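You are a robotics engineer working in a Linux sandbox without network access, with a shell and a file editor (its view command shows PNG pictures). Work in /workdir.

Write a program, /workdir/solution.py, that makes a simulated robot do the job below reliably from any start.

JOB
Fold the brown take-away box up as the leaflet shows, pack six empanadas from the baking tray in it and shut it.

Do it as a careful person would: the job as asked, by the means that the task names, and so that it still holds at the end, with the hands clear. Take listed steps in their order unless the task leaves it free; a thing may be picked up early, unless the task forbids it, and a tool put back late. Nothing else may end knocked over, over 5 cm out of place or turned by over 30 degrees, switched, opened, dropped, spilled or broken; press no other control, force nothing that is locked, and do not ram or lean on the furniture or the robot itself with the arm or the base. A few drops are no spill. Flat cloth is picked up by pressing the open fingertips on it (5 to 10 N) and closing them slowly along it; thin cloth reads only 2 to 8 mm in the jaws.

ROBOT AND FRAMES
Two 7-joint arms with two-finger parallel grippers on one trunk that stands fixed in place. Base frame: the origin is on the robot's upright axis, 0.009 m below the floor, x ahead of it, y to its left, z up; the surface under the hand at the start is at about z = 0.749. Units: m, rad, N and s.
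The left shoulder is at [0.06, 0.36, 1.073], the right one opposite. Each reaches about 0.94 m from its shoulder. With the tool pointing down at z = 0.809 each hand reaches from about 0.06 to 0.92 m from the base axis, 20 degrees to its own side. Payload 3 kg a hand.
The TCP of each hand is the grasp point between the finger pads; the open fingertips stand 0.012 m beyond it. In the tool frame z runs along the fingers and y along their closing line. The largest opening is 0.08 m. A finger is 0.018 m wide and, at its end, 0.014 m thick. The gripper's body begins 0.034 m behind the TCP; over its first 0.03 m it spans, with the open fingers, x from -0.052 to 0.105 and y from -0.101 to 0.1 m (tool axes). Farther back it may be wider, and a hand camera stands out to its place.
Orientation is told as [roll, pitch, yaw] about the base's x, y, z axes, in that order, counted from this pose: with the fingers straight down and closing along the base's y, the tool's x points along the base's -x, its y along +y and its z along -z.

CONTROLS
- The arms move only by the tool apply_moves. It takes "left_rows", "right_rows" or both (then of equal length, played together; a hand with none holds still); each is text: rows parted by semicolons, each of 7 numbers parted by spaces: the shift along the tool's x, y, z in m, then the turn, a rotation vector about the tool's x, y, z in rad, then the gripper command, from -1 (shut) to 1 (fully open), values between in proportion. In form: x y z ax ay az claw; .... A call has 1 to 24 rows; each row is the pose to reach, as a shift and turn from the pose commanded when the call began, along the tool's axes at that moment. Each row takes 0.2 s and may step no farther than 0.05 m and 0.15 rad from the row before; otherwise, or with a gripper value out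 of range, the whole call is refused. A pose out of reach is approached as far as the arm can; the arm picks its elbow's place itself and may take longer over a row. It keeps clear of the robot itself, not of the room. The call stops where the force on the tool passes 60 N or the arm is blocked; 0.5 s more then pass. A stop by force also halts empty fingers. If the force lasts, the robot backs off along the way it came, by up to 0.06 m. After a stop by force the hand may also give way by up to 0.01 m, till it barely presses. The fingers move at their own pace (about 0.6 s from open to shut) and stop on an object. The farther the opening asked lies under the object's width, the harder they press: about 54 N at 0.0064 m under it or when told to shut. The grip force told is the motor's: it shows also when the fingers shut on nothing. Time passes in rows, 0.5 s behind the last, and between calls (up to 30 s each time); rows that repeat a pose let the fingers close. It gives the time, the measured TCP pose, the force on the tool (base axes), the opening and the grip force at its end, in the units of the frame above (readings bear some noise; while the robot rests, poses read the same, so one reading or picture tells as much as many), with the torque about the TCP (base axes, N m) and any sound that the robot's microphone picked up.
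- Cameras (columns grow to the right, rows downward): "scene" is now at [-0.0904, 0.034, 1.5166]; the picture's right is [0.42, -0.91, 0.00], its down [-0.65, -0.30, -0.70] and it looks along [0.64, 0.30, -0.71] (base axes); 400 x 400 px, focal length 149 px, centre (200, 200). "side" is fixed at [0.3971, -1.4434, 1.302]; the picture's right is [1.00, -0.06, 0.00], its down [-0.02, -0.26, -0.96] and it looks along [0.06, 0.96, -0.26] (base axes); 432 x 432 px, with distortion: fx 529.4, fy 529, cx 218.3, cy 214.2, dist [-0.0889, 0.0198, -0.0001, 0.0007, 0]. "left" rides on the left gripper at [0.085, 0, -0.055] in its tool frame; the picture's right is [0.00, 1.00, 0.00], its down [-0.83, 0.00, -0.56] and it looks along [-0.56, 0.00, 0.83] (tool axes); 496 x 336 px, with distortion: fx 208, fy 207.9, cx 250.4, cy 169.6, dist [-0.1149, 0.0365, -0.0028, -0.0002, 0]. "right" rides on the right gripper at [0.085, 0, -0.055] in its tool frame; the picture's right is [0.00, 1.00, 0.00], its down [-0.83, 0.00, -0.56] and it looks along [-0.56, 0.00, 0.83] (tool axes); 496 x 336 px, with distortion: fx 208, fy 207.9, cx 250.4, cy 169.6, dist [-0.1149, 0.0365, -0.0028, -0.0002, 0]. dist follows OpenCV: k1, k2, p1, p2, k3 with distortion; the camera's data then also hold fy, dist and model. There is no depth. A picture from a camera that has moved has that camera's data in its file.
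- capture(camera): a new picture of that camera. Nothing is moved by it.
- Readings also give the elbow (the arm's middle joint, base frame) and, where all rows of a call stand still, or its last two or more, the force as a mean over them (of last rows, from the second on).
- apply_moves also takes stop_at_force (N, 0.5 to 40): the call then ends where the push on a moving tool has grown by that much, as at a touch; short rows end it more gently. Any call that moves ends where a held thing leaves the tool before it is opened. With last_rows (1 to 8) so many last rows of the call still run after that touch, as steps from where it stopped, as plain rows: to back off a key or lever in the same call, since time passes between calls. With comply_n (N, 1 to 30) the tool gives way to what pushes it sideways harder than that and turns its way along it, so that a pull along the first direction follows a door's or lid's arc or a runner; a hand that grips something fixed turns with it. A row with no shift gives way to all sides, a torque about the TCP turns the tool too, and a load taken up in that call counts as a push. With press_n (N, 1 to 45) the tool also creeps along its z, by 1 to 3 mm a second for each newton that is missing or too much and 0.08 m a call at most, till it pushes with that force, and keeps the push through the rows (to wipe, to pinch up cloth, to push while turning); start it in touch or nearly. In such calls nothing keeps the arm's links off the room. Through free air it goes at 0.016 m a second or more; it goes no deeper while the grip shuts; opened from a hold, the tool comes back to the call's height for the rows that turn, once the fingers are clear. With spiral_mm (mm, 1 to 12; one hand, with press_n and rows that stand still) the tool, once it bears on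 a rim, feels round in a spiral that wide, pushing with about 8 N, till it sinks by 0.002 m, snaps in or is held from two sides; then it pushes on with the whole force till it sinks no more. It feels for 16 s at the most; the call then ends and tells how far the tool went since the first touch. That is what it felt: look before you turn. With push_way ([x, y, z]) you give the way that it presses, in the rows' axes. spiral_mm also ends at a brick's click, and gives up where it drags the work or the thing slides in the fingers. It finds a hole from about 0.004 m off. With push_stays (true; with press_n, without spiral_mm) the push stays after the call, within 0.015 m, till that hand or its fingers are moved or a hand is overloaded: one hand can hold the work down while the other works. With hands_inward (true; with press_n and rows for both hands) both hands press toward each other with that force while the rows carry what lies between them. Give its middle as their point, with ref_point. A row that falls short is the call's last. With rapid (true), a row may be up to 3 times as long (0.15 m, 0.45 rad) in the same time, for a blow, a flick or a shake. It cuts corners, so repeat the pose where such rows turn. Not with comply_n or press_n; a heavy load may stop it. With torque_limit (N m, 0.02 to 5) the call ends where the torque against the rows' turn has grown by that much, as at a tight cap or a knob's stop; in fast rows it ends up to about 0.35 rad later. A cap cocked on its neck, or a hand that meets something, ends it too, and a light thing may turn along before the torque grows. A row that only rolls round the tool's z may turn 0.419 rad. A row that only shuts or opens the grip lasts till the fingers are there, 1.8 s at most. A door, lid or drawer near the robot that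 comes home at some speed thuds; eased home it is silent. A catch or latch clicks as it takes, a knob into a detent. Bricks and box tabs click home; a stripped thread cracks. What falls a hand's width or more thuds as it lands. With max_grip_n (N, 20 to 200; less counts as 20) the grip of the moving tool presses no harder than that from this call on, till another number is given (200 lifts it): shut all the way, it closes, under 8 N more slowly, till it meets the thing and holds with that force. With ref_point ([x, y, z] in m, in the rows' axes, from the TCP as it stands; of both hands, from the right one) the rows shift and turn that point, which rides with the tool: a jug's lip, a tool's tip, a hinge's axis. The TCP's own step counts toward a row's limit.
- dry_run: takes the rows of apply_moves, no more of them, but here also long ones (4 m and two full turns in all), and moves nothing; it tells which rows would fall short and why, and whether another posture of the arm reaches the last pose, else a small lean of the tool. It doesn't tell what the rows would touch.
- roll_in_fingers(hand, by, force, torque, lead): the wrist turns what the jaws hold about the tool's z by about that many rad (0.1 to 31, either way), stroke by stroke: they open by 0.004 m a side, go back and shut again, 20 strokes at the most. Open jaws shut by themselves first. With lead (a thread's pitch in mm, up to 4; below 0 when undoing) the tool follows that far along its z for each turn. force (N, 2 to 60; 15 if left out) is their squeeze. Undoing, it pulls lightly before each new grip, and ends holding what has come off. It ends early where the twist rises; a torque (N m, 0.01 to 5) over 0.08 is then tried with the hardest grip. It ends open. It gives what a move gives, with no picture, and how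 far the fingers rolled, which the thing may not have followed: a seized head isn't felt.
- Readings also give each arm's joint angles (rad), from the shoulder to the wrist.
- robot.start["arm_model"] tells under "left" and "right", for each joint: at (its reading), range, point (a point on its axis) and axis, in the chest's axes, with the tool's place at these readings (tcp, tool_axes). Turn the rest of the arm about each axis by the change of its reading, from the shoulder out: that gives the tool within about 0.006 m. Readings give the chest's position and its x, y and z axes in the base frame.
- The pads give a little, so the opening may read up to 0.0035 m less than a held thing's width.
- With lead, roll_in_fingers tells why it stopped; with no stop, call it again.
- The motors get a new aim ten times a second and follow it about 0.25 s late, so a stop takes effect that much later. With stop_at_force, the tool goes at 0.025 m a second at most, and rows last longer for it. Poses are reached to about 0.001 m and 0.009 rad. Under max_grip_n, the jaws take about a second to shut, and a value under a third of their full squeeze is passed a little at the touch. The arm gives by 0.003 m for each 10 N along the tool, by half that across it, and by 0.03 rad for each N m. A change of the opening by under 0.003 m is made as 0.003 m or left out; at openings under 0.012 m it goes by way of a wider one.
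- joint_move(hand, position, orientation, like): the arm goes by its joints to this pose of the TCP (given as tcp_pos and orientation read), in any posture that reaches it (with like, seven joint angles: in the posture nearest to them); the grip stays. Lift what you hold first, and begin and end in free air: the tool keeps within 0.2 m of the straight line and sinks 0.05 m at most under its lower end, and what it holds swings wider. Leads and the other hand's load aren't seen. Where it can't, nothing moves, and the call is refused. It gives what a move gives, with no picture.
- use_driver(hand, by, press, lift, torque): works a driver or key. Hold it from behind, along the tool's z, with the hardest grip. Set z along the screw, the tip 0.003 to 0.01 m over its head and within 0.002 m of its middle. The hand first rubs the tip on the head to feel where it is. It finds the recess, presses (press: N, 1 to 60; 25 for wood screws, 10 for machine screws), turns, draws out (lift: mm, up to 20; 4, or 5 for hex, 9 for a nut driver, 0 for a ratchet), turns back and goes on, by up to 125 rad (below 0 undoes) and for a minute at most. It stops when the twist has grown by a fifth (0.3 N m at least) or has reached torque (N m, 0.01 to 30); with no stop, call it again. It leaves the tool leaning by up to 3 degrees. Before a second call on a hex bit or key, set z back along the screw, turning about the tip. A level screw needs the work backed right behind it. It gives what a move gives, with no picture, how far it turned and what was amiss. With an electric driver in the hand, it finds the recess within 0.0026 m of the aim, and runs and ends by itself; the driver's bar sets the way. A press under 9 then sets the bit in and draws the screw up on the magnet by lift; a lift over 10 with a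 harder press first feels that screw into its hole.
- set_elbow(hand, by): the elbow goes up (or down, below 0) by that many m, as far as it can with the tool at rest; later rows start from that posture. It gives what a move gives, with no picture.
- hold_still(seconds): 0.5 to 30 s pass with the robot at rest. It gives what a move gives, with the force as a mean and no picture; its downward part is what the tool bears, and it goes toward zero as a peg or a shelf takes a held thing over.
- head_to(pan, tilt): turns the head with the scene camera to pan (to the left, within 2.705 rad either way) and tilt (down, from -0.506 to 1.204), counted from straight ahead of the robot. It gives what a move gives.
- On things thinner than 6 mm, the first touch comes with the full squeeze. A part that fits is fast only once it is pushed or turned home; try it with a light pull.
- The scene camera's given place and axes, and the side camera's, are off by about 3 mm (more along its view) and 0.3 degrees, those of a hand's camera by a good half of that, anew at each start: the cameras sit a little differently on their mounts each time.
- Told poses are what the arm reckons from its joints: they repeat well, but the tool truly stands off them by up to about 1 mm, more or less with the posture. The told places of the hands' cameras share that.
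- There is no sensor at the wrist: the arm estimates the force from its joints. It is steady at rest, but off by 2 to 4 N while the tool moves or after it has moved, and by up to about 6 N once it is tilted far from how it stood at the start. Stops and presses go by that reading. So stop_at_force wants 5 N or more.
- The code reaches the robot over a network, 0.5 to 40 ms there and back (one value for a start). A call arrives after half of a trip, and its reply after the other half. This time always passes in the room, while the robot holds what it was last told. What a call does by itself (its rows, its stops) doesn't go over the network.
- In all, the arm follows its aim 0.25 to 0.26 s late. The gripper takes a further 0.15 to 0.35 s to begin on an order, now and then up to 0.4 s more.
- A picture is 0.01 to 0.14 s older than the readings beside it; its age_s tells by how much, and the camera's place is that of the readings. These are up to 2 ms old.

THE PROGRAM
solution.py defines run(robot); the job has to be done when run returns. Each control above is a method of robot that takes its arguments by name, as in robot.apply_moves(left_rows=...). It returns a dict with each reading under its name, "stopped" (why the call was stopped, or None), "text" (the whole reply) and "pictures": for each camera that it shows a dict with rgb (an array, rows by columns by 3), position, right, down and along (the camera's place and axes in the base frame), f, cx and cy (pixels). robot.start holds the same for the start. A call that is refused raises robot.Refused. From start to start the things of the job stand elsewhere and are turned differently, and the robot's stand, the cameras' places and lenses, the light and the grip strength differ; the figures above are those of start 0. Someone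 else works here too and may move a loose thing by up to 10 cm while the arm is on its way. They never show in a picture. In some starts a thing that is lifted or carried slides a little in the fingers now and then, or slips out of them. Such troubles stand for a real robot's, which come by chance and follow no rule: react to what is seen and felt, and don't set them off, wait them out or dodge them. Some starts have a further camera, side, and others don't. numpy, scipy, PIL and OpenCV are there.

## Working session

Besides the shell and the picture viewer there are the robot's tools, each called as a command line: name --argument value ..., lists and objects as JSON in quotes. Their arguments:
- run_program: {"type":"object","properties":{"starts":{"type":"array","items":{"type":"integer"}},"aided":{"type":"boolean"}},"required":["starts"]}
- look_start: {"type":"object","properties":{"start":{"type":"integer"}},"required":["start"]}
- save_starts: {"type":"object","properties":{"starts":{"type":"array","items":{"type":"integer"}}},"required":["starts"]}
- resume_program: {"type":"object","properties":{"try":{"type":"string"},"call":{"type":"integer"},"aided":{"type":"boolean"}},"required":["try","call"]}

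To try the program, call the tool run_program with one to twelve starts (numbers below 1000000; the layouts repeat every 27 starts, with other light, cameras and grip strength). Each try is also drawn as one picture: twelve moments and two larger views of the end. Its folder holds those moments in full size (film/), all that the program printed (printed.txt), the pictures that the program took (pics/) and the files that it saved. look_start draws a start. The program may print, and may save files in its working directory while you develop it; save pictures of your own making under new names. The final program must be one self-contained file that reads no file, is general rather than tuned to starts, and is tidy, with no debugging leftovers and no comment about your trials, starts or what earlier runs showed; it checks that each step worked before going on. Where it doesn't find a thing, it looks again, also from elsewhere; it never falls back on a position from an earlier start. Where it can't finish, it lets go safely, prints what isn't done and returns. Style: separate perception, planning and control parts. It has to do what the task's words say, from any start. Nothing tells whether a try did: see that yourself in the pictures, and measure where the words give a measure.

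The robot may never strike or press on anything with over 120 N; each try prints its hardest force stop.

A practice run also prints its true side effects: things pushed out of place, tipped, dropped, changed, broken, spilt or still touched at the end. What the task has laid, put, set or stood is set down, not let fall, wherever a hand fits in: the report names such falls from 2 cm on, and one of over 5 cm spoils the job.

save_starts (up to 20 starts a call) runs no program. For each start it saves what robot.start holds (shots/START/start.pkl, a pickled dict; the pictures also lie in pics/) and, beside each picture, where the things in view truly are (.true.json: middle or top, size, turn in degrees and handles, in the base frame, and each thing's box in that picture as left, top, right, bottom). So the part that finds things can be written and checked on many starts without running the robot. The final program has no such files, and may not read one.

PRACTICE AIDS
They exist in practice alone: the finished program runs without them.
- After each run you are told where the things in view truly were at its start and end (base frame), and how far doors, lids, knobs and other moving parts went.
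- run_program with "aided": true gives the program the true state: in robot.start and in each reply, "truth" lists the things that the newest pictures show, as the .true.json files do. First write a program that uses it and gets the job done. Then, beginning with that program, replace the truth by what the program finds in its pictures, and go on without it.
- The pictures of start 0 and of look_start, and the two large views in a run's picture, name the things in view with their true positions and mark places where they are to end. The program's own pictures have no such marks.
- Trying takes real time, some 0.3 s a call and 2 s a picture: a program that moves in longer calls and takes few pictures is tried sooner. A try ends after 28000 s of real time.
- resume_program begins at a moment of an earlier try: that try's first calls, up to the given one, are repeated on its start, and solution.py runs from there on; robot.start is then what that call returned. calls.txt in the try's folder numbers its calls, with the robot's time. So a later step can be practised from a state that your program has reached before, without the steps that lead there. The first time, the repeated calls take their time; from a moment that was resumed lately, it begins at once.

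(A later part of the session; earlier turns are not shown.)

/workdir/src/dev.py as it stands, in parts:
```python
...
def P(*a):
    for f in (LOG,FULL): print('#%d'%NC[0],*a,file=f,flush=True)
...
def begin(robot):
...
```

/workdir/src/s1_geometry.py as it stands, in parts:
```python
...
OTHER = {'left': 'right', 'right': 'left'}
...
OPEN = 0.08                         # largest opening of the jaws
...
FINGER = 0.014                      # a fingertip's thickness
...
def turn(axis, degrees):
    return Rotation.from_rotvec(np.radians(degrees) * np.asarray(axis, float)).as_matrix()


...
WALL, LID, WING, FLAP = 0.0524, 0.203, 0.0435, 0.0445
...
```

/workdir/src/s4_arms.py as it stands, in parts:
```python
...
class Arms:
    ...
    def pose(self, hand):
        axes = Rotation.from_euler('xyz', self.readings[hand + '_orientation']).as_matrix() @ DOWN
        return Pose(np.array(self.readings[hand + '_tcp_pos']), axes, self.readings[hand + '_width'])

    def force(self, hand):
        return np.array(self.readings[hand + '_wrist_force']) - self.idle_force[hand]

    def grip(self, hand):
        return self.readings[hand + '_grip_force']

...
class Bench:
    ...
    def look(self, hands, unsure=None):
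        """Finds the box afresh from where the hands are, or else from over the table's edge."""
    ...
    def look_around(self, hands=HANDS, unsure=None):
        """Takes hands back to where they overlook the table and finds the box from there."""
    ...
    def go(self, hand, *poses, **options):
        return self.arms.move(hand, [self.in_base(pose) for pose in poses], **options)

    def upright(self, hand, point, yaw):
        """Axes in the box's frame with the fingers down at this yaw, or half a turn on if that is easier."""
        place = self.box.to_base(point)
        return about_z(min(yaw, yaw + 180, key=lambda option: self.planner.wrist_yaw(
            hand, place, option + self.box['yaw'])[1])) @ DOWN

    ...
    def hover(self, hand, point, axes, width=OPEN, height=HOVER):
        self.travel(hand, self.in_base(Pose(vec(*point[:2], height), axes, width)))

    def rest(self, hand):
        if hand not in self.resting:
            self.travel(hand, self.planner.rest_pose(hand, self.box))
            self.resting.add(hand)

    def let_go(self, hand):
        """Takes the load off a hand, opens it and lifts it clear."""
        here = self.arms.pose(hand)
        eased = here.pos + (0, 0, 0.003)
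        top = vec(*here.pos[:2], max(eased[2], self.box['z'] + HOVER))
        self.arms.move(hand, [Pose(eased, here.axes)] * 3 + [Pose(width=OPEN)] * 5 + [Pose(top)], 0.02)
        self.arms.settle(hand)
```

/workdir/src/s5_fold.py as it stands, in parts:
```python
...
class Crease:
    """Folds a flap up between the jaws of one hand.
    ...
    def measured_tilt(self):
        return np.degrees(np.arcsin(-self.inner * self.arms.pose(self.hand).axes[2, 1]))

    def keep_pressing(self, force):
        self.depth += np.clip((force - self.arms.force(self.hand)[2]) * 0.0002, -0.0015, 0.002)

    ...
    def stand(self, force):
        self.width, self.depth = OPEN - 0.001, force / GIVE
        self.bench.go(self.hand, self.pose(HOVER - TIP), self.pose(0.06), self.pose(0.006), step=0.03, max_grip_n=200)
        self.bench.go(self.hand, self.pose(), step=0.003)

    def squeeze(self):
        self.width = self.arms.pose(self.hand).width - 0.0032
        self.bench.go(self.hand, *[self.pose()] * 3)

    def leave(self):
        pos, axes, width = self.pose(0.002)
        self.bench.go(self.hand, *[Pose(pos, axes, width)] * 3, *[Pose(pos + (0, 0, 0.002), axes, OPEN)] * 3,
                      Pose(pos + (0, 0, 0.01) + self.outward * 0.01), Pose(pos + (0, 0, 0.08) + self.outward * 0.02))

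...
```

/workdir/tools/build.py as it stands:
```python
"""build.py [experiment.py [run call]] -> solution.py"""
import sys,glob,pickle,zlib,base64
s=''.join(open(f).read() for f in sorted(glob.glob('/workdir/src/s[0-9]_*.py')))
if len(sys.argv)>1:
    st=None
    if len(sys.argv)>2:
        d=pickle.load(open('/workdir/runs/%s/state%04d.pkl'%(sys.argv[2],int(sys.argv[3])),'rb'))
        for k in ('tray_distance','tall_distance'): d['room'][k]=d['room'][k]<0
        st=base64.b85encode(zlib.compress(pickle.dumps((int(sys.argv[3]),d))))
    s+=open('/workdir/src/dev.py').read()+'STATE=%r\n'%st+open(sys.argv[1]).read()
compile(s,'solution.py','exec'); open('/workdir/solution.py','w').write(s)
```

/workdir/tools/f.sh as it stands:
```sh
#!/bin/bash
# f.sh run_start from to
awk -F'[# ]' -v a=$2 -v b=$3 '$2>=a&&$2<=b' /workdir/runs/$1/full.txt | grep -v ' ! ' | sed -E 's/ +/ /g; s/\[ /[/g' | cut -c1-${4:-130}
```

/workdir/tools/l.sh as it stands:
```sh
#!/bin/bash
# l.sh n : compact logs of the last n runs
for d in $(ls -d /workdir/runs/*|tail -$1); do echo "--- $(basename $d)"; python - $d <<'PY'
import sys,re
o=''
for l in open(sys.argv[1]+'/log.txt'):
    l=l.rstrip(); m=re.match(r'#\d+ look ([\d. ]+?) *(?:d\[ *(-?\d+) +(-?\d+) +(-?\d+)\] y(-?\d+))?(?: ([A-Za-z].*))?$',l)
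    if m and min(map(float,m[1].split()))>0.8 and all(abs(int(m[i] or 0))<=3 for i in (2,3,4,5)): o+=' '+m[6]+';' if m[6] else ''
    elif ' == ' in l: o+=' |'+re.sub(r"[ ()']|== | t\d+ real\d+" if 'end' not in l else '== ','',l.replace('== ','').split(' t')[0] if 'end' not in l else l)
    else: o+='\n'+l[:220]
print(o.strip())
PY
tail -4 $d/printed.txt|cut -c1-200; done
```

```bash
cd /workdir; tools/l.sh 5
```

```text
--- 051_start1
#7 survey [0.6626 0.1183 0.7503] yaw-23 scale 1.0000 d[0 0 0] y-0 {'left': 2, 'right': 2} |#7side,-1 S- -1(0); S- 21(31); S- 36(38); S- 84(84); |#75side,1
#83 slid to [0.625  0.0399] 7 miss [-3. -1.] -0.1 S+ -1(1); S+ 14(32); S+ 19(32); S+ 52(52); S+ 83(82); |#175ears,1 E-+ 90(88) E++ 90(90); |#201ears,-1 E-- 90(89) E+- 90(90); |#227 top 1(0); top 20(1) inn 0(31); top 29(1); top 77(1) inn 0(76); |#287front
#311 ! latch_inner_wall 1077 heard: click, click fro 92(90) S+ 91(79); |#315wing,-1
#316 ! travel 781 the left forearm leant on something, up to 48 N stopped in row 9 (left hand): the arm was blocked (forearm on something outside);  hardest press of base, trunk or arm so far: 44 N
#316 TROUBLE in slide_box stopped in row 9 (left hand): the arm was blocked (forearm o
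#316 SAY Trying again to fold a wing of the lid up: stopped in row 9 (left hand): the arm was blocked (forearm on something outside); the commanded p
#319 ! travel 781 the left forearm leant on something, up to 83 N stopped in row 6 (left hand): the arm was blocked (forearm on something outside);  hardest press of base, trunk or arm so far: 79 N
#319 TROUBLE in look_around stopped in row 6 (left hand): the arm was blocked (forearm o
#319 SAY Trying again to fold a wing of the lid up: stopped in row 6 (left hand): the arm was blocked (forearm on something outside); the commanded p
#325 around  0.99 d[-2  0  0] y-0
#334 slid to [0.5921 0.0274] 14 miss [-3.  0.] 0.5
#335 ! travel 781 the left forearm leant on something, up to 28 N stopped in row 12 (left hand): the arm was blocked;
#335 END stopped in row 12 (left hand): the arm was blocked; the commanded pose is now the measured one |#343 end t556 real480
--- 051_start10
#7 survey [0.5106 0.1813 0.7334] yaw-5 scale 1.0000 d[0 0 0] y0 {'left': 2, 'right': 2} |#7side,-1 S- -0(0);
#19 ! lift_edge 929 stopped in row 1 (left hand): F passed its limit at 66 N ; the commanded pose is now the mea stops so far: 1, the hardest at 66 N S- 1(1);
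#32 ! lift_edge 929 stopped in row 1 (left hand): F passed its limit at 81 N ; the commanded pose is now the mea stops so far: 2, the hardest at 81 N S- -1(1);
#45 ! lift_edge 929 stopped in row 1 (left hand): F passed its limit at 132 N ; the commanded pose is now the me stops so far: 3, the hardest at 132 N S- 1(0);
#59 ! lift_edge 929 stopped in row 1 (left hand): F passed its limit at 68 N ; the commanded pose is now the mea stops so far: 4, the hardest at 132 N S- -2(1);
#73 ! lift_edge 929 stopped in row 1 (left hand): F passed its limit at 60 N ; the commanded pose is now the mea stops so far: 5, the hardest at 132 N S- 0(0);
#87 ! lift_edge 929 stopped in row 1 (left hand): F passed its limit at 134 N ; the commanded pose is now the me stops so far: 6, the hardest at 134 N S- 2(0);
#101 ! lift_edge 929 stopped in row 1 (left hand): F passed its limit at 129 N ; the commanded pose is now the me stops so far: 7, the hardest at 134 N S- 1(0);
#115 ! lift_edge 929 stopped in row 1 (left hand): F passed its limit at 104 N ; the commanded pose is now the me stops so far: 8, the hardest at 134 N S- 2(0);
#129 ! lift_edge 929 stopped in row 1 (left hand): F passed its limit at 70 N ; the commanded pose is now the mea stops so far: 9, the hardest at 134 N S- 1(0);
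#143 ! lift_edge 929 stopped in row 1 (left hand): F passed its limit at 132 N ; the commanded pose is now the me stops so far: 10, the hardest at 134 N
#144 SAY Trying again to fold a side up: a flap does not stay up
#150 around  0.99 d[-1 -2  0] y-0 S- 2(0);
#164 ! lift_edge 929 stopped in row 1 (left hand): F passed its limit at 136 N ; the commanded pose is now the me stops so far: 11, the hardest at 136 N S- 2(0);
#178 ! lift_edge 929 stopped in row 1 (left hand): F passed its limit at 163 N ; the commanded pose is now the me stops so far: 12, the hardest at 163 N S- 1(0); S- 18(23); S- 36(37); S- 83(83); |#244side,1
#252 slid to [0.5283 0.155 ] -1 miss [-4.  0.] 0.1 S+ -1(1); S+ 13(32); S+ 18(32); S+ 46(33);
#316 ! push_over 958 stopped in row 6 (left hand): F passed its limit at 60 N ; the commanded pose is now the mea stops so far: 13, the hardest at 163 N S+ 34(33); S+ 82(80); |#332ears,1 E-+ 90(88) E++ 90(88); |#358ears,-1 E-- 90(90) E+- 90(90); |#384 top -1(0); top 19(1) inn 0(30); top 35(1); top 77(1) inn 0(78); |#442front
#459 ! roll_inner_wall 1054 stopped in row 3 (left hand): F passed its limit at 87 N ; the commanded pose is now the mea stops so far: 14, the hardest at 163 N
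#459 SAY Trying again to lock the front wall: stopped in row 3 (left hand): the force on the tool passed its limit at 87 N (the readings are from aft
#465 around  0.85 d[ 0 -4  0] y0 top 47(1);
#473 ! roll_inner_wall 1054 stopped in row 11 (left hand): F passed its limit at 70 N ; the commanded pose is now the me stops so far: 15, the hardest at 163 N
#473 SAY Trying again to lock the front wall: stopped in row 11 (left hand): the force on the tool passed its limit at 70 N (the readings are from af
#479 around  0.85 d[-2 -2  0] y-0 fro 41(51);
#487 ! roll_inner_wall 1054 stopped in row 16 (left hand): F passed its limit at 72 N ; the commanded pose is now the me stops so far: 16, the hardest at 163 N
#487 END stopped in row 16 (left hand): the force on the tool passed its limit at 72 N (the readings are from after the stop); the commanded pose is now the measured one |#496 end t751 real598
--- 051_start21
#7 survey [0.607  0.1572 0.7382] yaw18 scale 1.0000 d[-1 -1  0] y0 {'left': 2, 'right': 2} |#7side,-1 S- 3(0);
#60 look 0.82 d[-2  5  0] y1 S- 18(30) S- 33(45);
#101 look 0.95 d[-4  6  0] y0 S- 79(83) |#101side,1
#103 look 0.95 d[-5  2  0] y0
#109 look 0.98 d[-4  2  0] y0
#109 slid to [0.5764 0.1219] 8 miss [-4. -1.] -0.1
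#111 look 0.96 d[-3  5  0] y-0 S+ -2(1)
#158 look 0.92 d[-3 10  0] y0 S+ 14(28) S+ 51(48);
#202 look 0.96 d[-4  6  0] y0 S+ 83(80) |#202ears,1 E-+ 90(89) E++ 90(88); |#228ears,-1 E-- 90(90) E+- 90(90); |#254 top 2(0); top 23(4) inn 0(21); top 39(26); top 86(64); |#365front
#382 ! roll_inner_wall 1054 stopped in row 9 (left hand): F passed its limit at 63 N ; the commanded pose is now the mea stops so far: 1, the hardest at 63 N
#382 SAY Trying again to lock the front wall: stopped in row 9 (left hand): the force on the tool passed its limit at 63 N (the readings are from aft
#388 around  0.83 d[-1 -1  0] y-0 inn 56(9);
#411 ! latch_inner_wall 1077 heard: click, click fro 92(90); |#416wing,-1 W- 5(0); W- 35(38); W- 95(95); |#482wing,1 W+ 3(0);
#532 ! leave 902 stopped in row 3 (right hand): the held thing left the tool; W+ 38(41); W+ 94(94); |#548flap fla 3(0); fla 1(0); fla 1(0); fla 39(36); fla 96(96); |#652pack |#659 end t952 real823
--- 051_start3
#7 survey [ 0.4942 -0.0514  0.7421] yaw-16 scale 1.0000 d[ 0 -1  1] y-0 {'left': 2, 'right': 2} |#7side,-1 S- 2(0); S- 24(29); S- 35(30);
#76 ! push_over 958 stopped in row 5 (right hand): F passed its limit at 60 N ; the commanded pose is now the me stops so far: 1, the hardest at 60 N S- 33(30); S- 79(81); |#92side,1
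#100 slid to [ 0.4458 -0.1482] 3 miss [-7. -1.] 0.1 S+ 1(1); S+ 19(30); S+ 26(30);
#198 look 0.79 d[-50   0   1] y-0 S+ 114(52) |#198ears,1
#204 around  0.57 0.61 d[2 0 1] y-0
#205 look d[2 0 1] y-0
#212 TROUBLE in look_around the box is lost from sight
#212 TROUBLE in look the box is lost from sight
#212 SAY Trying again to fold the front ears in: the box is lost from sight
#216 ! travel 781 stopped in row 16 (left hand): F passed its limit at 78 N  (hand on the other arm); the comm stops so far: 2, the hardest at 78 N
#216 TROUBLE in look_around stopped in row 16 (left hand): the force on the tool passed
#216 SAY Trying again to fold the front ears in: stopped in row 16 (left hand): the force on the tool passed its limit at 78 N (the readings are from
#220 ! travel 781 stopped in row 3 (left hand): F passed its limit at 90 N  (hand on the other arm); the comma stops so far: 3, the hardest at 90 N
#220 TROUBLE in look_around stopped in row 3 (left hand): the force on the tool passed i
#220 END stopped in row 3 (left hand): the force on the tool passed its limit at 90 N (the readings are from after the stop) (hand on the other arm); the commanded pose is now the measured one |#229 end t308 real250
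--- 051_start6
#7 survey [ 0.6297 -0.0249  0.733 ] yaw2 scale 1.0000 d[ 1  1 -1] y-0 {'left': 2, 'right': 2} |#7side,-1 S- 2(0);
#21 ! lift_edge 929 stopped in row 1 (right hand): F passed its limit at 60 N ; the commanded pose is now the me stops so far: 1, the hardest at 60 N S- 0(0);
#36 ! lift_edge 929 stopped in row 1 (right hand): F passed its limit at 60 N ; the commanded pose is now the me stops so far: 2, the hardest at 60 N S- -3(0); S- 16(28); S- 24(28); S- 42(40);
#120 look 0.91 d[ 0  4 -1] y0 S- 86(84) |#120side,1
#128 slid to [ 0.6199 -0.0326] -0 miss [-3. -2.] -0.0 S+ 1(1); S+ 17(30); S+ 23(30); S+ 29(30);
#200 look 0.97 d[ 1  5 -1] y-0 S+ 80(79) |#200ears,1 E-+ 90(89) E++ 90(89); |#226ears,-1 E-- 90(89) E+- 90(90); |#252 top -1(0); top 16(0) inn 0(25); top 21(1); top 22(1); top 23(1); top 23(1); top 22(1); top 23(1); top 39(9); top 83(22) inn 0(59); |#400front
#417 ! roll_inner_wall 1054 stopped in row 10 (left hand): F passed its limit at 63 N ; the commanded pose is now the me stops so far: 3, the hardest at 63 N
#417 SAY Trying again to lock the front wall: stopped in row 10 (left hand): the force on the tool passed its limit at 63 N (the readings are from af
#423 around  0.82 d[ 1 -2 -1] y1 top 49(22) inn 56(34);
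#431 ! roll_inner_wall 1054 stopped in row 16 (left hand): the held thing left the tool;
#449 ! latch_inner_wall 1077 heard: click, click fro 92(90) S+ 91(79); |#453wing,-1 W- 4(1); W- 38(39); W- 96(96); |#502wing,1 W+ 3(1); W+ 35(38); W+ 94(94); |#550flap fla 0(0); fla 41(37); fla 97(97); |#597pack |#604 end t899 real756
```

```bash
cd /workdir && tools/f.sh 051_start10 36 45 100;  tools/f.sh 051_start10 168 200 100 | grep -vE 'travel|let_go'; echo; tools/f.sh 051_start6 17 21 100; sed -n 45p runs/051_start10/calls.txt; ls runs/051_start10 | grep -v pkl
```

```text
#36 stand:893 l[-124 1 19] t2.0 F[0 0 0] w80.0/79.0 g0 
#37 stand:894 l[-124 0 13] t1.2 F[2 2 51] w80.0/79.0 g0 
#38 lift_edge:917 l[-124 0 13] t1.2 F[-6 2 34] w80.0/79.0 g0 
#39 lift_edge:917 l[-123 0 13] t1.2 F[-7 2 28] w79.6/79.0 g0 
#40 lift_edge:917 l[-123 0 13] t0.9 F[-9 3 25] w79.6/79.0 g0 
#41 lift_edge:921 l[-123 0 13] t1.2 F[-7 3 33] w79.6/79.0 g0 d[3 1 0] y-0
#42 squeeze:898 l[-122 0 13] t1.2 F[-8 3 32] w76.3/76.4 g0 d[2 1 0] y-0
#43 squeeze:898 l[-121 0 13] t1.2 F[-10 2 31] w73.7/73.1 g2 
#44 squeeze:898 l[-121 0 13] t1.2 F[-13 3 32] w73.5/70.5 g18 
#45 lift_edge:929 l[-120 0 14] t0.4 F[-3 1 5] w70.5/70.5 g0 d[5 0 0] y-0 S-=0
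#168 stand:893 l[-123 0 18] t2.1 F[-1 0 2] w80.0/79.0 g0 
#169 stand:894 l[-123 0 13] t1.2 F[-3 5 49] w80.0/79.0 g0 
#170 lift_edge:917 l[-123 0 13] t1.2 F[-7 5 37] w80.0/79.0 g0 
#171 lift_edge:917 l[-123 0 13] t1.2 F[-7 4 30] w80.0/79.0 g0 
#172 lift_edge:917 l[-122 0 13] t1.2 F[-7 4 28] w79.6/79.0 g0 
#173 lift_edge:917 l[-122 0 13] t1.1 F[-9 4 27] w79.4/79.0 g0 
#174 lift_edge:917 l[-122 0 13] t0.8 F[-9 5 28] w79.4/79.0 g0 
#175 lift_edge:921 l[-122 0 13] t1.2 F[-8 4 30] w79.6/79.0 g0 
#176 squeeze:898 l[-121 0 13] t1.2 F[-8 4 30] w76.4/76.4 g0 
#177 squeeze:898 l[-121 0 13] t1.2 F[-13 5 30] w76.0/73.2 g17 
#178 lift_edge:929 l[-120 0 14] t-0.2 F[-2 0 6] w73.3/73.2 g0 d[4 0 0] y0
#181 look 0.95 d[0 1 0] y0 S- 1(0)
#182 stand:893 l[-123 1 17] t2.2 F[1 0 4] w80.0/79.0 g0 
#183 stand:894 l[-122 0 13] t1.2 F[-2 5 53] w80.0/79.0 g0 
#184 lift_edge:917 l[-122 0 13] t1.2 F[-6 5 40] w80.0/79.0 g0 
#185 lift_edge:917 l[-122 0 13] t1.2 F[-7 4 33] w80.0/79.0 g0 
#186 lift_edge:917 l[-122 0 13] t1.2 F[-6 3 29] w79.6/79.0 g0 
#187 lift_edge:917 l[-122 0 13] t0.9 F[-6 3 25] w79.4/79.0 g0 
#188 lift_edge:921 l[-122 0 13] t1.2 F[-3 4 28] w79.6/79.0 g0 
#189 squeeze:898 l[-121 0 13] t1.2 F[-7 3 28] w77.4/76.4 g5 
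#190 squeeze:898 l[-121 0 13] t1.2 F[-8 3 30] w77.1/74.2 g19 
#191 lift_edge:929 l[-118 0 17] t-4.9 F[-10 4 24] w75.8/74.2 g10 d[1 1 0] y0 S-=9
#192 lift_edge:929 l[-117 0 19] t-7.5 F[-10 4 28] w75.5/74.2 g7 S-=13
#193 squeeze:898 l[-117 0 19] t-7.4 F[-11 3 27] w75.3/72.3 g18 
#194 lift_edge:929 l[-116 0 21] t-10.6 F[-13 2 28] w74.7/72.3 g16 S-=18
#195 lift_edge:929 l[-114 0 23] t-13.7 F[-10 0 32] w74.4/72.3 g12 S-=23
#196 lift_edge:929 l[-113 0 26] t-16.7 F[-10 0 30] w73.5/72.3 g7 d[2 1 0] y0 S-=28
#197 squeeze:898 l[-112 0 26] t-16.9 F[-13 1 33] w73.2/70.3 g18 
#198 lift_edge:929 l[-110 0 28] t-19.9 F[-12 2 30] w72.2/70.3 g11 S-=34
#199 lift_edge:929 l[-108 0 30] t-23.1 F[-12 2 32] w71.1/70.3 g4 S-=39
#200 squeeze:898 l[-108 0 31] t-23.5 F[-13 2 33] w70.5/67.9 g15 S-=40

#17 squeeze:898 r[-120 1 12] t-1.3 F[-10 -5 29] w77.4/76.3 g5 d[0 -2 -1] y-1
#18 squeeze:898 r[-120 1 12] t-1.3 F[-12 -6 30] w77.2/74.2 g14 
#19 lift_edge:929 r[-116 2 15] t4.2 F[-5 -3 22] w75.0/74.2 g3 d[3 -1 -1] y-1 S-=8
#20 squeeze:898 r[-116 3 15] t4.2 F[-8 -3 22] w74.8/71.8 g14 d[4 -1 -1] y-1
#21 lift_edge:929 r[-115 3 16] t4.2 F[0 0 0] w72.1/71.8 g0 d[7 -1 -1] y-1 S-=0
45 53.9 s apply_moves
calls.txt
film
film.png
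full.txt
log.txt
pics
printed.txt
solution.py
```

```bash
cd /workdir
cat > src/x2.py <<'E'
def trial(c,lag,slow,force=30):
    self=c; bench,hand=c.bench,c.hand
    c.bench.hover(hand,c.hinge,c.upright); c.bench.look([hand])
    self.pivot = OPEN - 0.005 - self.length + FINGER; self.tilt=-2.0
    try:
        self.stand(force*0.7)
        level = self.measured_tilt()
        for lean in (1.5,) + (0.5,) * 7:
            self.tilt += lean; self.keep_pressing(force); bench.go(hand, self.pose())
            if self.measured_tilt() - level > 0.2: break
        self.tilt -= self.measured_tilt() - level + 0.7
        bench.go(hand, self.pose())
        for _ in range(8):
            self.squeeze()
            if self.arms.pose(hand).width-self.width>0.0022: break
        if lag:
            w=self.arms.pose(hand).width
            self.width=w+0.0035; bench.go(hand,*[self.pose()]*4)
            self.width=w-lag; bench.go(hand,*[self.pose()]*5)
        g=self.arms.grip(hand); F=self.arms.force(hand)[2]
        self.tilt+=7
        if slow: self.depth+=0.002
        r=bench.go(hand,self.pose(),swing=0.012 if slow else 0.14,**({'stop_at_force':14} if slow else {}))
        P('lag',lag,'slow',slow,'g%.0f F%.0f ->'%(g,F),r,'g%.0f F%.0f'%(self.arms.grip(hand),self.arms.force(hand)[2]),'phi%.0f'%G['ang'].get(c.name,0))
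        self.tilt-=4; bench.go(hand,self.pose(),swing=0.012)
        self.leave()
    except Trouble as e:
        P('lag',lag,'slow',slow,'FAIL'); bench.let_go(hand)
def run(robot):
    b=begin(robot); c=Crease(b,('side',-1),WALL); b.rest(OTHER[c.hand])
    for k in range(3):
        for lag,slow in ((0.0016,0),(0,1),(0.0016,1)): trial(c,lag,slow)
E
python tools/build.py src/x2.py
```

```text
(no output)
```

run_program --starts '[10]' --aided true

```text
start 10: the program ran to its end; ended at 184 s after 143 calls; force stops 3, the hardest at 116 N; side effects: none; picture: runs/052_start10/film.png
truly, at the start (base frame, m): brown take-away box middle [0.511, 0.181, 0.734], turned 175.0 degrees; empanada middle [0.326, 0.559, 0.749], turned -168.0 degrees; brown take-away box inside top [0.511, 0.18, 0.736], turned 175.0 degrees; empanada middle [0.338, 0.48, 0.749], turned -175.0 degrees; empanada middle [0.551, 0.592, 0.749], turned -169.0 degrees; empanada middle [0.563, 0.513, 0.749], turned -174.0 degrees; empanada middle [0.45, 0.496, 0.749], turned -170.0 degrees; empanada middle [0.439, 0.575, 0.749], turned -177.0 degrees; brown take-away box back wall middle [0.499, 0.05, 0.734], turned to -0.0 degrees (shut 90.0, open 0.0); brown take-away box lid middle [0.487, -0.077, 0.734], turned to 0.0 degrees (shut 90.0, open 0.0); brown take-away box right back ear middle [0.367, 0.062, 0.734], turned to 0.0 degrees (shut 90.0, open 0.0); baking tray middle [0.445, 0.535, 0.738], turned -82.0 degrees; brown take-away box left back ear middle [0.63, 0.038, 0.734], turned to 0.0 degrees (shut 90.0, open 0.0); brown take-away box right lid wing middle [0.364, -0.07, 0.734], turned to 0.0 degrees (shut 90.0, open 0.0); brown take-away box left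 lid wing middle [0.609, -0.092, 0.734], turned to 0.0 degrees (shut 90.0, open 0.0); brown take-away box right side middle [0.379, 0.193, 0.734], turned to 0.0 degrees (shut 90.0, open 0.0)
truly, at the end (base frame, m): brown take-away box middle [0.531, 0.178, 0.734], turned 174.0 degrees; empanada middle [0.326, 0.559, 0.749], turned -168.0 degrees; brown take-away box inside top [0.531, 0.176, 0.736], turned 174.0 degrees; empanada middle [0.338, 0.48, 0.749], turned -175.0 degrees; empanada middle [0.551, 0.592, 0.749], turned -169.0 degrees; empanada middle [0.563, 0.513, 0.749], turned -174.0 degrees; empanada middle [0.45, 0.496, 0.749], turned -170.0 degrees; empanada middle [0.439, 0.575, 0.749], turned -177.0 degrees; brown take-away box right side middle [0.399, 0.191, 0.735], turned to 1.1 degrees (shut 90.0, open 0.0); brown take-away box right front ear middle [0.413, 0.322, 0.735], turned to 0.0 degrees (shut 90.0, open 0.0); brown take-away box right back ear middle [0.386, 0.06, 0.735], turned to 0.0 degrees (shut 90.0, open 0.0); brown take-away box front wall middle [0.544, 0.309, 0.734], turned to 0.0 degrees (shut 90.0, open 0.0); brown take-away box back wall middle [0.518, 0.046, 0.734], turned to -0.0 degrees (shut 90.0, open 0.0); brown take-away box wall top middle [0.547, 0.338, 0.734], turned to -0.0 degrees (shut 90.0, open 0.0); brown take-away box inner wall middle [0.55, 0.366, 0.734], turned to 0.0 degrees (shut 90.0, open 0.0); brown take-away box left side middle [0.663, 0.164, 0.734], turned to 0.1 degrees (shut 90.0, open 0.0)
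truly, parts that move: brown take-away box back wall turns from 90 (shut) to 0 (open) degrees: -0 at the start, -0 to 0.1 on the way, -0 at the end; brown take-away box lid turns from 90 (shut) to 0 (open) degrees: 0 at the start, 0 to 0 on the way, 0 at the end; brown take-away box right back ear turns from 90 (shut) to 0 (open) degrees: 0 at the start, 0 to 0.1 on the way, 0 at the end; brown take-away box left back ear turns from 90 (shut) to 0 (open) degrees: 0 at the start, 0 to 0 on the way, 0 at the end; brown take-away box right lid wing turns from 90 (shut) to 0 (open) degrees: 0 at the start, 0 to 0 on the way, 0 at the end; brown take-away box left lid wing turns from 90 (shut) to 0 (open) degrees: 0 at the start, 0 to 0 on the way, 0 at the end; brown take-away box right side turns from 90 (shut) to 0 (open) degrees: 0 at the start, 0 to 9.6 on the way, 1.1 at the end; brown take-away box inner wall turns from 90 (shut) to 0 (open) degrees: -0 at the start, -0 to -0 on the way, 0 at the end
```

```bash
cd /workdir && tools/l.sh 1 | cut -c1-110
```

```text
--- 052_start10
#7 survey [0.5104 0.1817 0.7333] yaw-5 scale 1.0000 d[ 1 -1  0] y0 {'left': 2, 'right': 2}
#22 lag 0.0016 slow 0 g9 F32 -> True g5 F23 phi8
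#36 ! trial 1271 stopped in row 5 (left hand): F passed its limit at 116 N ; the commanded pose is now the me 
#36 lag 0 slow 1 FAIL
#51 lag 0.0016 slow 1 g9 F29 -> True g6 F30 phi9
#67 lag 0.0016 slow 0 g9 F32 -> True g5 F23 phi10
#80 lag 0 slow 1 g18 F30 -> True g16 F26 phi9
#96 lag 0.0016 slow 1 g9 F31 -> True g7 F27 phi8
#111 ! trial 1271 stopped in row 1 (left hand): F passed its limit at 76 N ; the commanded pose is now the mea
#111 lag 0.0016 slow 0 FAIL
#124 lag 0 slow 1 g20 F33 -> True g17 F30 phi9
#140 lag 0.0016 slow 1 g11 F32 -> True g9 F28 phi9
#142 ! leave 902 stopped in row 2 (left hand): F passed its limit at 60 N ; the commanded pose is now the mea 
#142 lag 0.0016 slow 1 FAIL
```

```bash
cd /workdir && tools/f.sh 052_start10 26 36 100;  tools/f.sh 052_start10 105 111 100; tools/f.sh 052_start10 137 142 100; grep -h "F passed\|passed its" runs/052_start10/full.txt | cut -c1-300 | head -2; grep -h -B1 -A3 'passed its limit' runs/01[678]*/printed.txt | cut -c1-400 | head -12
```

```text
#26 look 0.96 d[1 -2 0] y0
#27 stand:893 l[-122 0 18] t2.5 F[1 -2 0] w80.0/79.0 g0 
#28 stand:894 l[-123 1 13] t1.3 F[9 -1 43] w79.6/79.0 g0 
#29 trial:1257 l[-123 1 13] t1.2 F[-1 0 23] w79.6/79.0 g0 
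#30 trial:1257 l[-123 1 13] t1.2 F[-4 1 25] w79.6/79.0 g0 
#31 trial:1257 l[-122 1 13] t1.2 F[-5 2 23] w79.6/79.0 g0 
#32 trial:1257 l[-122 0 13] t1.0 F[-7 3 25] w79.4/79.0 g0 
#33 trial:1260 l[-122 0 13] t1.2 F[-6 3 31] w79.6/79.0 g0 
#34 squeeze:898 l[-121 0 13] t1.2 F[-6 3 31] w76.2/76.4 g0 
#35 squeeze:898 l[-121 0 13] t1.2 F[-11 4 32] w75.7/73.0 g16 
#36 trial:1271 l[-120 0 14] t0.4 F[1 -1 -1] w73.2/73.0 g0 d[4 -3 0] y0
#36 lag 0 slow 1 FAIL
#105 trial:1257 l[-123 0 13] t1.0 F[-6 3 25] w79.6/79.0 g0 
#106 trial:1260 l[-123 0 13] t1.2 F[-5 3 32] w79.6/79.0 g0 
#107 squeeze:898 l[-121 0 13] t1.2 F[-5 3 31] w76.0/76.4 g0 
#108 squeeze:898 l[-121 0 13] t1.2 F[-9 5 32] w75.1/72.8 g15 d[0 0 0] y-1
#109 trial:1266 l[-122 0 13] t1.2 F[-2 5 31] w78.1/78.6 g0 d[1 0 0] y-1
#110 trial:1267 l[-122 -1 13] t1.2 F[-7 5 32] w74.9/73.5 g12 d[0 0 0] y-1
#111 trial:1271 l[-121 -1 15] t-0.8 F[-4 2 11] w72.8/73.5 g0 d[3 0 0] y-1
#111 lag 0.0016 slow 0 FAIL
#137 squeeze:898 l[-120 0 13] t1.2 F[-10 4 31] w75.9/73.2 g17 
#138 trial:1266 l[-121 0 13] t1.2 F[-3 3 28] w79.0/79.4 g0 
#139 trial:1267 l[-120 0 13] t1.2 F[-8 3 32] w75.7/74.3 g11 
#140 trial:1271 l[-118 0 17] t-4.3 F[-11 3 28] w75.3/74.3 g9 S-=9
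#140 lag 0.0016 slow 1 g11 F32 -> True g9 F28 phi9
#141 trial:1273 l[-119 0 14] t-0.9 F[-12 4 28] w75.5/74.3 g11 S-=4
#142 leave:902 l[-119 0 15] t-0.9 F[-1 1 0] w74.0/80.0 g0 d[4 0 0] y-0 S-=1
#142 lag 0.0016 slow 1 FAIL
#36 ! trial 1271 stopped in row 5 (left hand): F passed its limit at 116 N ; the commanded pose is now the me stops so far: 1, the hardest at 116 N
#111 ! trial 1271 stopped in row 1 (left hand): F passed its limit at 76 N ; the commanded pose is now the mea stops so far: 2, the hardest at 116 N
#3 press a23 r p[-123.4    0.    13.2] e[-0.1  0.  16.2] F[-10.3  -7.9  44.4] w80.0 box[0 0 1] y-169 t0
   #4 stopped in row 2 (right hand): the force on the tool passed its limit at 70 N (the readings are from after the stop); the commanded pose is now the measured one
#4 close 0 r p[-120.4    0.8   15.1] e[0. 0. 0.] F[-0.7 -1.7  6.5] w72.2 box[2 1 1] y-169 t0
#5 th7 phi14 g14 r p[-114.7    1.9   16.6] e[ 2.1  1.9 12. ] F[-8.7 -1.3 34. ] w71.2 box[7 1 1] y-170 t0 RS=7
   #6 stopped in row 2 (right hand): the force on the tool passed its limit at 60 N (the readings are from after the stop); the commanded pose is now the measured one
#6 th18 phi30 g0 r p[-113.     2.    18.1] e[0. 0. 0.] F[-0.5  0.1  2.5] w68.6 box[11  0  1] y-170 t0 RS=0
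#7 th28 phi45 g0 r p[-101.3    2.    29.5] e[ 6.   2.  12.2] F[ 0.9  0.4 31.3] w58.2 box[10  0  1] y-170 t0
#8 th32 phi52 g0 r p[-98.5   2.   32. ] e[ 5.7  2.  12.8] F[-1.3 -0.7 36.5] w57.6 
--
#13 press a23 r p[-122.9    0.6   13.3] e[ 0.4  0.6 16.3] F[-12.1  -5.2  44.9] w79.5 box[1 1 1] y-170 t0
   #14 stopped in row 3 (right hand): the force on the tool passed its limit at 82 N (the readings are from after the stop); the commanded pose is now the measured one
#14 close 0 r p[-120.2    1.4   13.7] e[0. 0. 0.] F[-0.3 -0.3  1.4] w71.5 box[4 1 1] y-170 t0
```

```bash
cd /workdir && python - <<'E'
s=open('src/x2.py').read()
i=s.index("        self.tilt+=7"); j=s.index("    except Trouble")
s=s[:i]+'''        for k in range(8):
            self.tilt+=0.7; self.keep_pressing(force); bench.go(hand,self.pose())
            a=[t['now'] for t in G['truth'] if t['name'][20:]=='right side'][0]
            o+=' | t%.1f p%.1f w%.1f g%.0f F%.0f,%.0f'%(self.measured_tilt(),a,self.arms.pose(hand).width*1e3,self.arms.grip(hand),*(self.arms.force(hand)@bench.box.axes)[[0,2]])
        for k in range(8):
            self.depth-=0.0015; bench.go(hand,self.pose())
            o+=' U g%.0f F%.0f,%.0f'%(self.arms.grip(hand),*(self.arms.force(hand)@bench.box.axes)[[0,2]])
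            if self.arms.grip(hand)<3: break
        P(o)
        self.leave()
'''+s[j:]
s=s.replace("self=c;","o=''; self=c;").replace("P('lag',lag,'slow',slow,'FAIL')","P(o,'FAIL')").replace("for lag,slow in ((0.0016,0),(0,1),(0.0016,1)): trial(c,lag,slow)","trial(c,0,1); trial(c,0,1)")
open('src/x2.py','w').write(s)
E
python tools/build.py src/x2.py
```

```text
(no output)
```

run_program --starts '[10]' --aided true

```text
start 10: the program ran to its end; ended at 133 s after 135 calls; force stops 3, the hardest at 78 N; side effects: none; picture: runs/053_start10/film.png
truly, at the start (base frame, m): brown take-away box middle [0.511, 0.181, 0.734], turned 175.0 degrees; empanada middle [0.326, 0.559, 0.749], turned -168.0 degrees; brown take-away box inside top [0.511, 0.18, 0.736], turned 175.0 degrees; empanada middle [0.338, 0.48, 0.749], turned -175.0 degrees; empanada middle [0.551, 0.592, 0.749], turned -169.0 degrees; empanada middle [0.563, 0.513, 0.749], turned -174.0 degrees; empanada middle [0.45, 0.496, 0.749], turned -170.0 degrees; empanada middle [0.439, 0.575, 0.749], turned -177.0 degrees; brown take-away box back wall middle [0.499, 0.05, 0.734], turned to -0.0 degrees (shut 90.0, open 0.0); brown take-away box lid middle [0.487, -0.077, 0.734], turned to 0.0 degrees (shut 90.0, open 0.0); brown take-away box right back ear middle [0.367, 0.062, 0.734], turned to 0.0 degrees (shut 90.0, open 0.0); baking tray middle [0.445, 0.535, 0.738], turned -82.0 degrees; brown take-away box left back ear middle [0.63, 0.038, 0.734], turned to 0.0 degrees (shut 90.0, open 0.0); brown take-away box right lid wing middle [0.364, -0.07, 0.734], turned to 0.0 degrees (shut 90.0, open 0.0); brown take-away box left lid wing middle [0.609, -0.092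, 0.734], turned to 0.0 degrees (shut 90.0, open 0.0); brown take-away box right side middle [0.379, 0.193, 0.734], turned to 0.0 degrees (shut 90.0, open 0.0)
truly, at the end (base frame, m): brown take-away box middle [0.527, 0.179, 0.734], turned 174.0 degrees; empanada middle [0.326, 0.559, 0.749], turned -168.0 degrees; brown take-away box inside top [0.527, 0.177, 0.736], turned 174.0 degrees; empanada middle [0.338, 0.48, 0.749], turned -175.0 degrees; empanada middle [0.551, 0.592, 0.749], turned -169.0 degrees; empanada middle [0.563, 0.513, 0.749], turned -174.0 degrees; empanada middle [0.45, 0.496, 0.749], turned -170.0 degrees; empanada middle [0.439, 0.575, 0.749], turned -177.0 degrees; brown take-away box right side middle [0.395, 0.192, 0.734], turned to -0.0 degrees (shut 90.0, open 0.0); brown take-away box right back ear middle [0.383, 0.061, 0.734], turned to 0.1 degrees (shut 90.0, open 0.0); brown take-away box right front ear middle [0.409, 0.323, 0.734], turned to 0.1 degrees (shut 90.0, open 0.0); brown take-away box back wall middle [0.514, 0.047, 0.734], turned to 0.0 degrees (shut 90.0, open 0.0); brown take-away box front wall middle [0.54, 0.31, 0.734], turned to 0.0 degrees (shut 90.0, open 0.0); brown take-away box wall top middle [0.543, 0.339, 0.734], turned to -0.0 degrees (shut 90.0, open 0.0); brown take-away box inner wall middle [0.546, 0.367, 0.734], turned to -0.0 degrees (shut 90.0, open 0.0); brown take-away box right lid wing middle [0.379, -0.071, 0.734], turned to 0.0 degrees (shut 90.0, open 0.0)
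truly, parts that move: brown take-away box back wall turns from 90 (shut) to 0 (open) degrees: -0 at the start, -0 to -0 on the way, 0 at the end; brown take-away box lid turns from 90 (shut) to 0 (open) degrees: 0 at the start, 0 to 0 on the way, 0 at the end; brown take-away box right back ear turns from 90 (shut) to 0 (open) degrees: 0 at the start, 0 to 0.1 on the way, 0.1 at the end; brown take-away box left back ear turns from 90 (shut) to 0 (open) degrees: 0 at the start, 0 to 0 on the way, 0 at the end; brown take-away box right lid wing turns from 90 (shut) to 0 (open) degrees: 0 at the start, 0 to 0 on the way, 0 at the end; brown take-away box left lid wing turns from 90 (shut) to 0 (open) degrees: 0 at the start, 0 to 0 on the way, 0 at the end; brown take-away box right side turns from 90 (shut) to 0 (open) degrees: 0 at the start, 0 to 8.8 on the way, -0 at the end; brown take-away box inner wall turns from 90 (shut) to 0 (open) degrees: -0 at the start, -0 to -0 on the way, -0 at the end
```

```bash
cd /workdir && grep -v look runs/053*/log.txt | cut -c1-420
```

```text
#7 survey [0.5107 0.1816 0.7334] yaw-5 scale 1.0000 d[ 0 -1  0] y0 {'left': 2, 'right': 2}
#32  | t-1.2 p0.0 w75.3 g16 F-12,28 | t-1.1 p0.2 w75.3 g15 F-14,27 | t-0.6 p0.9 w75.3 g15 F-15,26 | t0.3 p2.3 w75.1 g15 F-15,28 | t0.7 p2.8 w75.1 g14 F-14,29 | t1.5 p4.0 w75.1 g14 F-15,30 | t2.2 p5.1 w75.1 g13 F-16,30 | t3.0 p6.3 w75.1 g14 F-15,28 U g13 F-14,26 U g13 F-13,21 U g14 F-11,18 U g13 F-11,15 U g10 F-8,10 U g0 F-5,7
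#43 ! squeeze 898 stopped in row 3 (left hand): F passed its limit at 70 N ; the commanded pose is now the mea stops so far: 1, the hardest at 70 N
#43  FAIL
#57 ! trial 1270 stopped in row 1 (left hand): F passed its limit at 78 N ; the commanded pose is now the mea stops so far: 2, the hardest at 78 N
#57  | t-1.2 p0.1 w75.7 g15 F-11,25 | t-0.9 p0.4 w75.7 g16 F-12,26 FAIL
#83 ! trial 1274 stopped in row 1 (left hand): F passed its limit at 60 N ; the commanded pose is now the mea stops so far: 3, the hardest at 78 N
#83  | t-0.9 p0.4 w74.6 g18 F-11,26 | t-0.5 p1.0 w74.5 g18 F-13,31 | t0.2 p2.1 w74.0 g15 F-13,29 | t1.0 p3.2 w74.0 g15 F-13,27 | t1.5 p3.9 w74.0 g15 F-14,31 | t2.4 p5.3 w73.8 g14 F-13,28 | t2.9 p5.9 w73.8 g14 F-15,30 | t3.7 p7.3 w73.8 g14 F-14,29 U g14 F-13,26 U g13 F-12,21 U g13 F-10,18 U g13 F-10,15 FAIL
#108  | t-1.1 p0.3 w74.9 g16 F-10,27 | t-0.5 p1.2 w74.9 g16 F-11,28 | t-0.2 p1.8 w74.7 g15 F-11,28 | t0.4 p2.7 w74.7 g15 F-10,28 | t1.3 p4.0 w74.7 g15 F-11,30 | t1.7 p4.5 w74.7 g15 F-11,31 | t2.5 p5.8 w74.7 g14 F-12,30 | t3.3 p7.0 w74.7 g14 F-12,30 U g14 F-11,26 U g14 F-10,22 U g14 F-8,17 U g14 F-6,13 U g2 F-5,9
#134  | t-1.3 p0.0 w74.9 g16 F-13,28 | t-1.0 p0.4 w74.9 g16 F-13,27 | t-0.4 p1.3 w74.7 g15 F-14,28 | t0.5 p2.7 w74.7 g16 F-15,28 | t1.1 p3.5 w74.7 g15 F-15,27 | t1.5 p4.1 w74.7 g15 F-16,30 | t2.1 p5.1 w74.7 g16 F-17,31 | t2.9 p6.3 w74.7 g15 F-15,28 U g14 F-15,24 U g15 F-14,21 U g15 F-13,18 U g14 F-11,12 U g7 F-7,9 U g6 F-4,5 U g0 F-2,2
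```

```bash
cd /workdir && cat > src/x2.py <<'E'
def trial(b,yaw,pitch,force=30):
    self=Crease(b,('side',-1),WALL); bench,hand=b,self.hand; b.rest(OTHER[hand])
    b.hover(hand,self.hinge,self.upright); b.look([hand])
    self.upright=self.upright@turn((0,0,1),yaw)@turn((0,1,0),pitch)
    self.pivot = OPEN - 0.005 - self.length + FINGER; self.tilt=-2.0; st='stand'
    try:
        self.stand(force*0.7)
        level = self.measured_tilt()
        for lean in (1.5,) + (0.5,) * 7:
            self.tilt += lean; self.keep_pressing(force); bench.go(hand, self.pose())
            if self.measured_tilt() - level > 0.2: break
        self.tilt -= self.measured_tilt() - level + 0.7
        bench.go(hand, self.pose()); st='squeeze'
        for _ in range(8):
            self.squeeze()
            if self.arms.grip(hand)>12.5: break
        st='tilt g%.0f'%self.arms.grip(hand)
        for k in range(3):
            self.tilt+=7; bench.go(hand,self.pose()); st+=' p%.0f'%G['ang'].get(self.name,0)
            self.tilt-=7; bench.go(hand,self.pose(),swing=0.04); st+=' dn'
        self.width=0.08; bench.go(hand,*[self.pose()]*4); st+=' open'
        self.leave(); P('yaw',yaw,'pitch',pitch,st)
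    except Trouble as e:
        P('yaw',yaw,'pitch',pitch,st,'FAIL',re.search(r'\d+ N',str(e))[0]); bench.let_go(hand)
def run(robot):
    b=begin(robot)
    for k in range(3):
        for y,p in ((0,0),(4,0),(0,4),(4,4),(-4,4)): trial(b,y,p)
E
python tools/build.py src/x2.py
```

```text
(no output)
```

run_program --starts '[10]' --aided true

```text
start 10: the program ran to its end; ended at 258 s after 225 calls; force stops 12, the hardest at 96 N; side effects: none; picture: runs/054_start10/film.png
truly, at the start (base frame, m): brown take-away box middle [0.511, 0.181, 0.734], turned 175.0 degrees; empanada middle [0.326, 0.559, 0.749], turned -168.0 degrees; brown take-away box inside top [0.511, 0.18, 0.736], turned 175.0 degrees; empanada middle [0.338, 0.48, 0.749], turned -175.0 degrees; empanada middle [0.551, 0.592, 0.749], turned -169.0 degrees; empanada middle [0.563, 0.513, 0.749], turned -174.0 degrees; empanada middle [0.45, 0.496, 0.749], turned -170.0 degrees; empanada middle [0.439, 0.575, 0.749], turned -177.0 degrees; brown take-away box back wall middle [0.499, 0.05, 0.734], turned to -0.0 degrees (shut 90.0, open 0.0); brown take-away box lid middle [0.487, -0.077, 0.734], turned to 0.0 degrees (shut 90.0, open 0.0); brown take-away box right back ear middle [0.367, 0.062, 0.734], turned to 0.0 degrees (shut 90.0, open 0.0); baking tray middle [0.445, 0.535, 0.738], turned -82.0 degrees; brown take-away box left back ear middle [0.63, 0.038, 0.734], turned to 0.0 degrees (shut 90.0, open 0.0); brown take-away box right lid wing middle [0.364, -0.07, 0.734], turned to 0.0 degrees (shut 90.0, open 0.0); brown take-away box left lid wing middle [0.609, -0.092, 0.734], turned to 0.0 degrees (shut 90.0, open 0.0); brown take-away box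 right side middle [0.379, 0.193, 0.734], turned to 0.0 degrees (shut 90.0, open 0.0)
truly, at the end (base frame, m): brown take-away box middle [0.551, 0.174, 0.734], turned 173.0 degrees; empanada middle [0.326, 0.559, 0.749], turned -168.0 degrees; brown take-away box inside top [0.551, 0.172, 0.736], turned 173.0 degrees; empanada middle [0.338, 0.48, 0.749], turned -175.0 degrees; empanada middle [0.551, 0.592, 0.749], turned -169.0 degrees; empanada middle [0.563, 0.513, 0.749], turned -174.0 degrees; empanada middle [0.45, 0.496, 0.749], turned -170.0 degrees; empanada middle [0.439, 0.575, 0.749], turned -177.0 degrees; brown take-away box right side middle [0.419, 0.191, 0.735], turned to 0.8 degrees (shut 90.0, open 0.0); brown take-away box right back ear middle [0.403, 0.061, 0.735], turned to 0.6 degrees (shut 90.0, open 0.0); brown take-away box right front ear middle [0.437, 0.322, 0.735], turned to 0.5 degrees (shut 90.0, open 0.0); brown take-away box back wall middle [0.534, 0.043, 0.734], turned to -0.0 degrees (shut 90.0, open 0.0); brown take-away box front wall middle [0.568, 0.305, 0.734], turned to 0.0 degrees (shut 90.0, open 0.0); brown take-away box wall top middle [0.572, 0.334, 0.734], turned to -0.0 degrees (shut 90.0, open 0.0); brown take-away box inner wall middle [0.575, 0.362, 0.734], turned to 0.0 degrees (shut 90.0, open 0.0); brown take-away box left side middle [0.683, 0.157, 0.734], turned to 0.1 degrees (shut 90.0, open 0.0)
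truly, parts that move: brown take-away box back wall turns from 90 (shut) to 0 (open) degrees: -0 at the start, -0 to 0.1 on the way, -0 at the end; brown take-away box lid turns from 90 (shut) to 0 (open) degrees: 0 at the start, 0 to 0 on the way, 0 at the end; brown take-away box right back ear turns from 90 (shut) to 0 (open) degrees: 0 at the start, 0 to 0.7 on the way, 0.6 at the end; brown take-away box left back ear turns from 90 (shut) to 0 (open) degrees: 0 at the start, 0 to 0 on the way, 0 at the end; brown take-away box right lid wing turns from 90 (shut) to 0 (open) degrees: 0 at the start, 0 to 0 on the way, 0 at the end; brown take-away box left lid wing turns from 90 (shut) to 0 (open) degrees: 0 at the start, 0 to 0 on the way, 0 at the end; brown take-away box right side turns from 90 (shut) to 0 (open) degrees: 0 at the start, -0.1 to 9.2 on the way, 0.8 at the end; brown take-away box inner wall turns from 90 (shut) to 0 (open) degrees: -0 at the start, -0 to -0 on the way, 0 at the end
```

```bash
cd /workdir && grep -E 'yaw.*pitch' runs/054*/log.txt | cut -c1-120|sort -k3,5
```

```text
#154 yaw -4 pitch 4 squeeze FAIL 60 N
#224 yaw -4 pitch 4 tilt g18 FAIL 72 N
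#84 yaw -4 pitch 4 tilt g17 FAIL 92 N
#103 yaw 0 pitch 0 tilt g14 p9 dn p9 dn p8 dn open
#168 yaw 0 pitch 0 tilt g19 FAIL 76 N
#20 yaw 0 pitch 0 tilt g18 FAIL 79 N
#129 yaw 0 pitch 4 tilt g18 FAIL 67 N
#192 yaw 0 pitch 4 tilt g19 FAIL 83 N
#58 yaw 0 pitch 4 tilt g17 p9 dn p9 dn p9 dn open
#115 yaw 4 pitch 0 tilt g16 FAIL 96 N
#180 yaw 4 pitch 0 tilt g17 FAIL 60 N
#38 yaw 4 pitch 0 tilt g16 p0 dn p0 dn p0 dn open
#142 yaw 4 pitch 4 tilt g17 FAIL 60 N
#211 yaw 4 pitch 4 tilt g16 p1 dn p-0 dn p-0 dn FAIL 77 N
#71 yaw 4 pitch 4 tilt g18 FAIL 69 N
```

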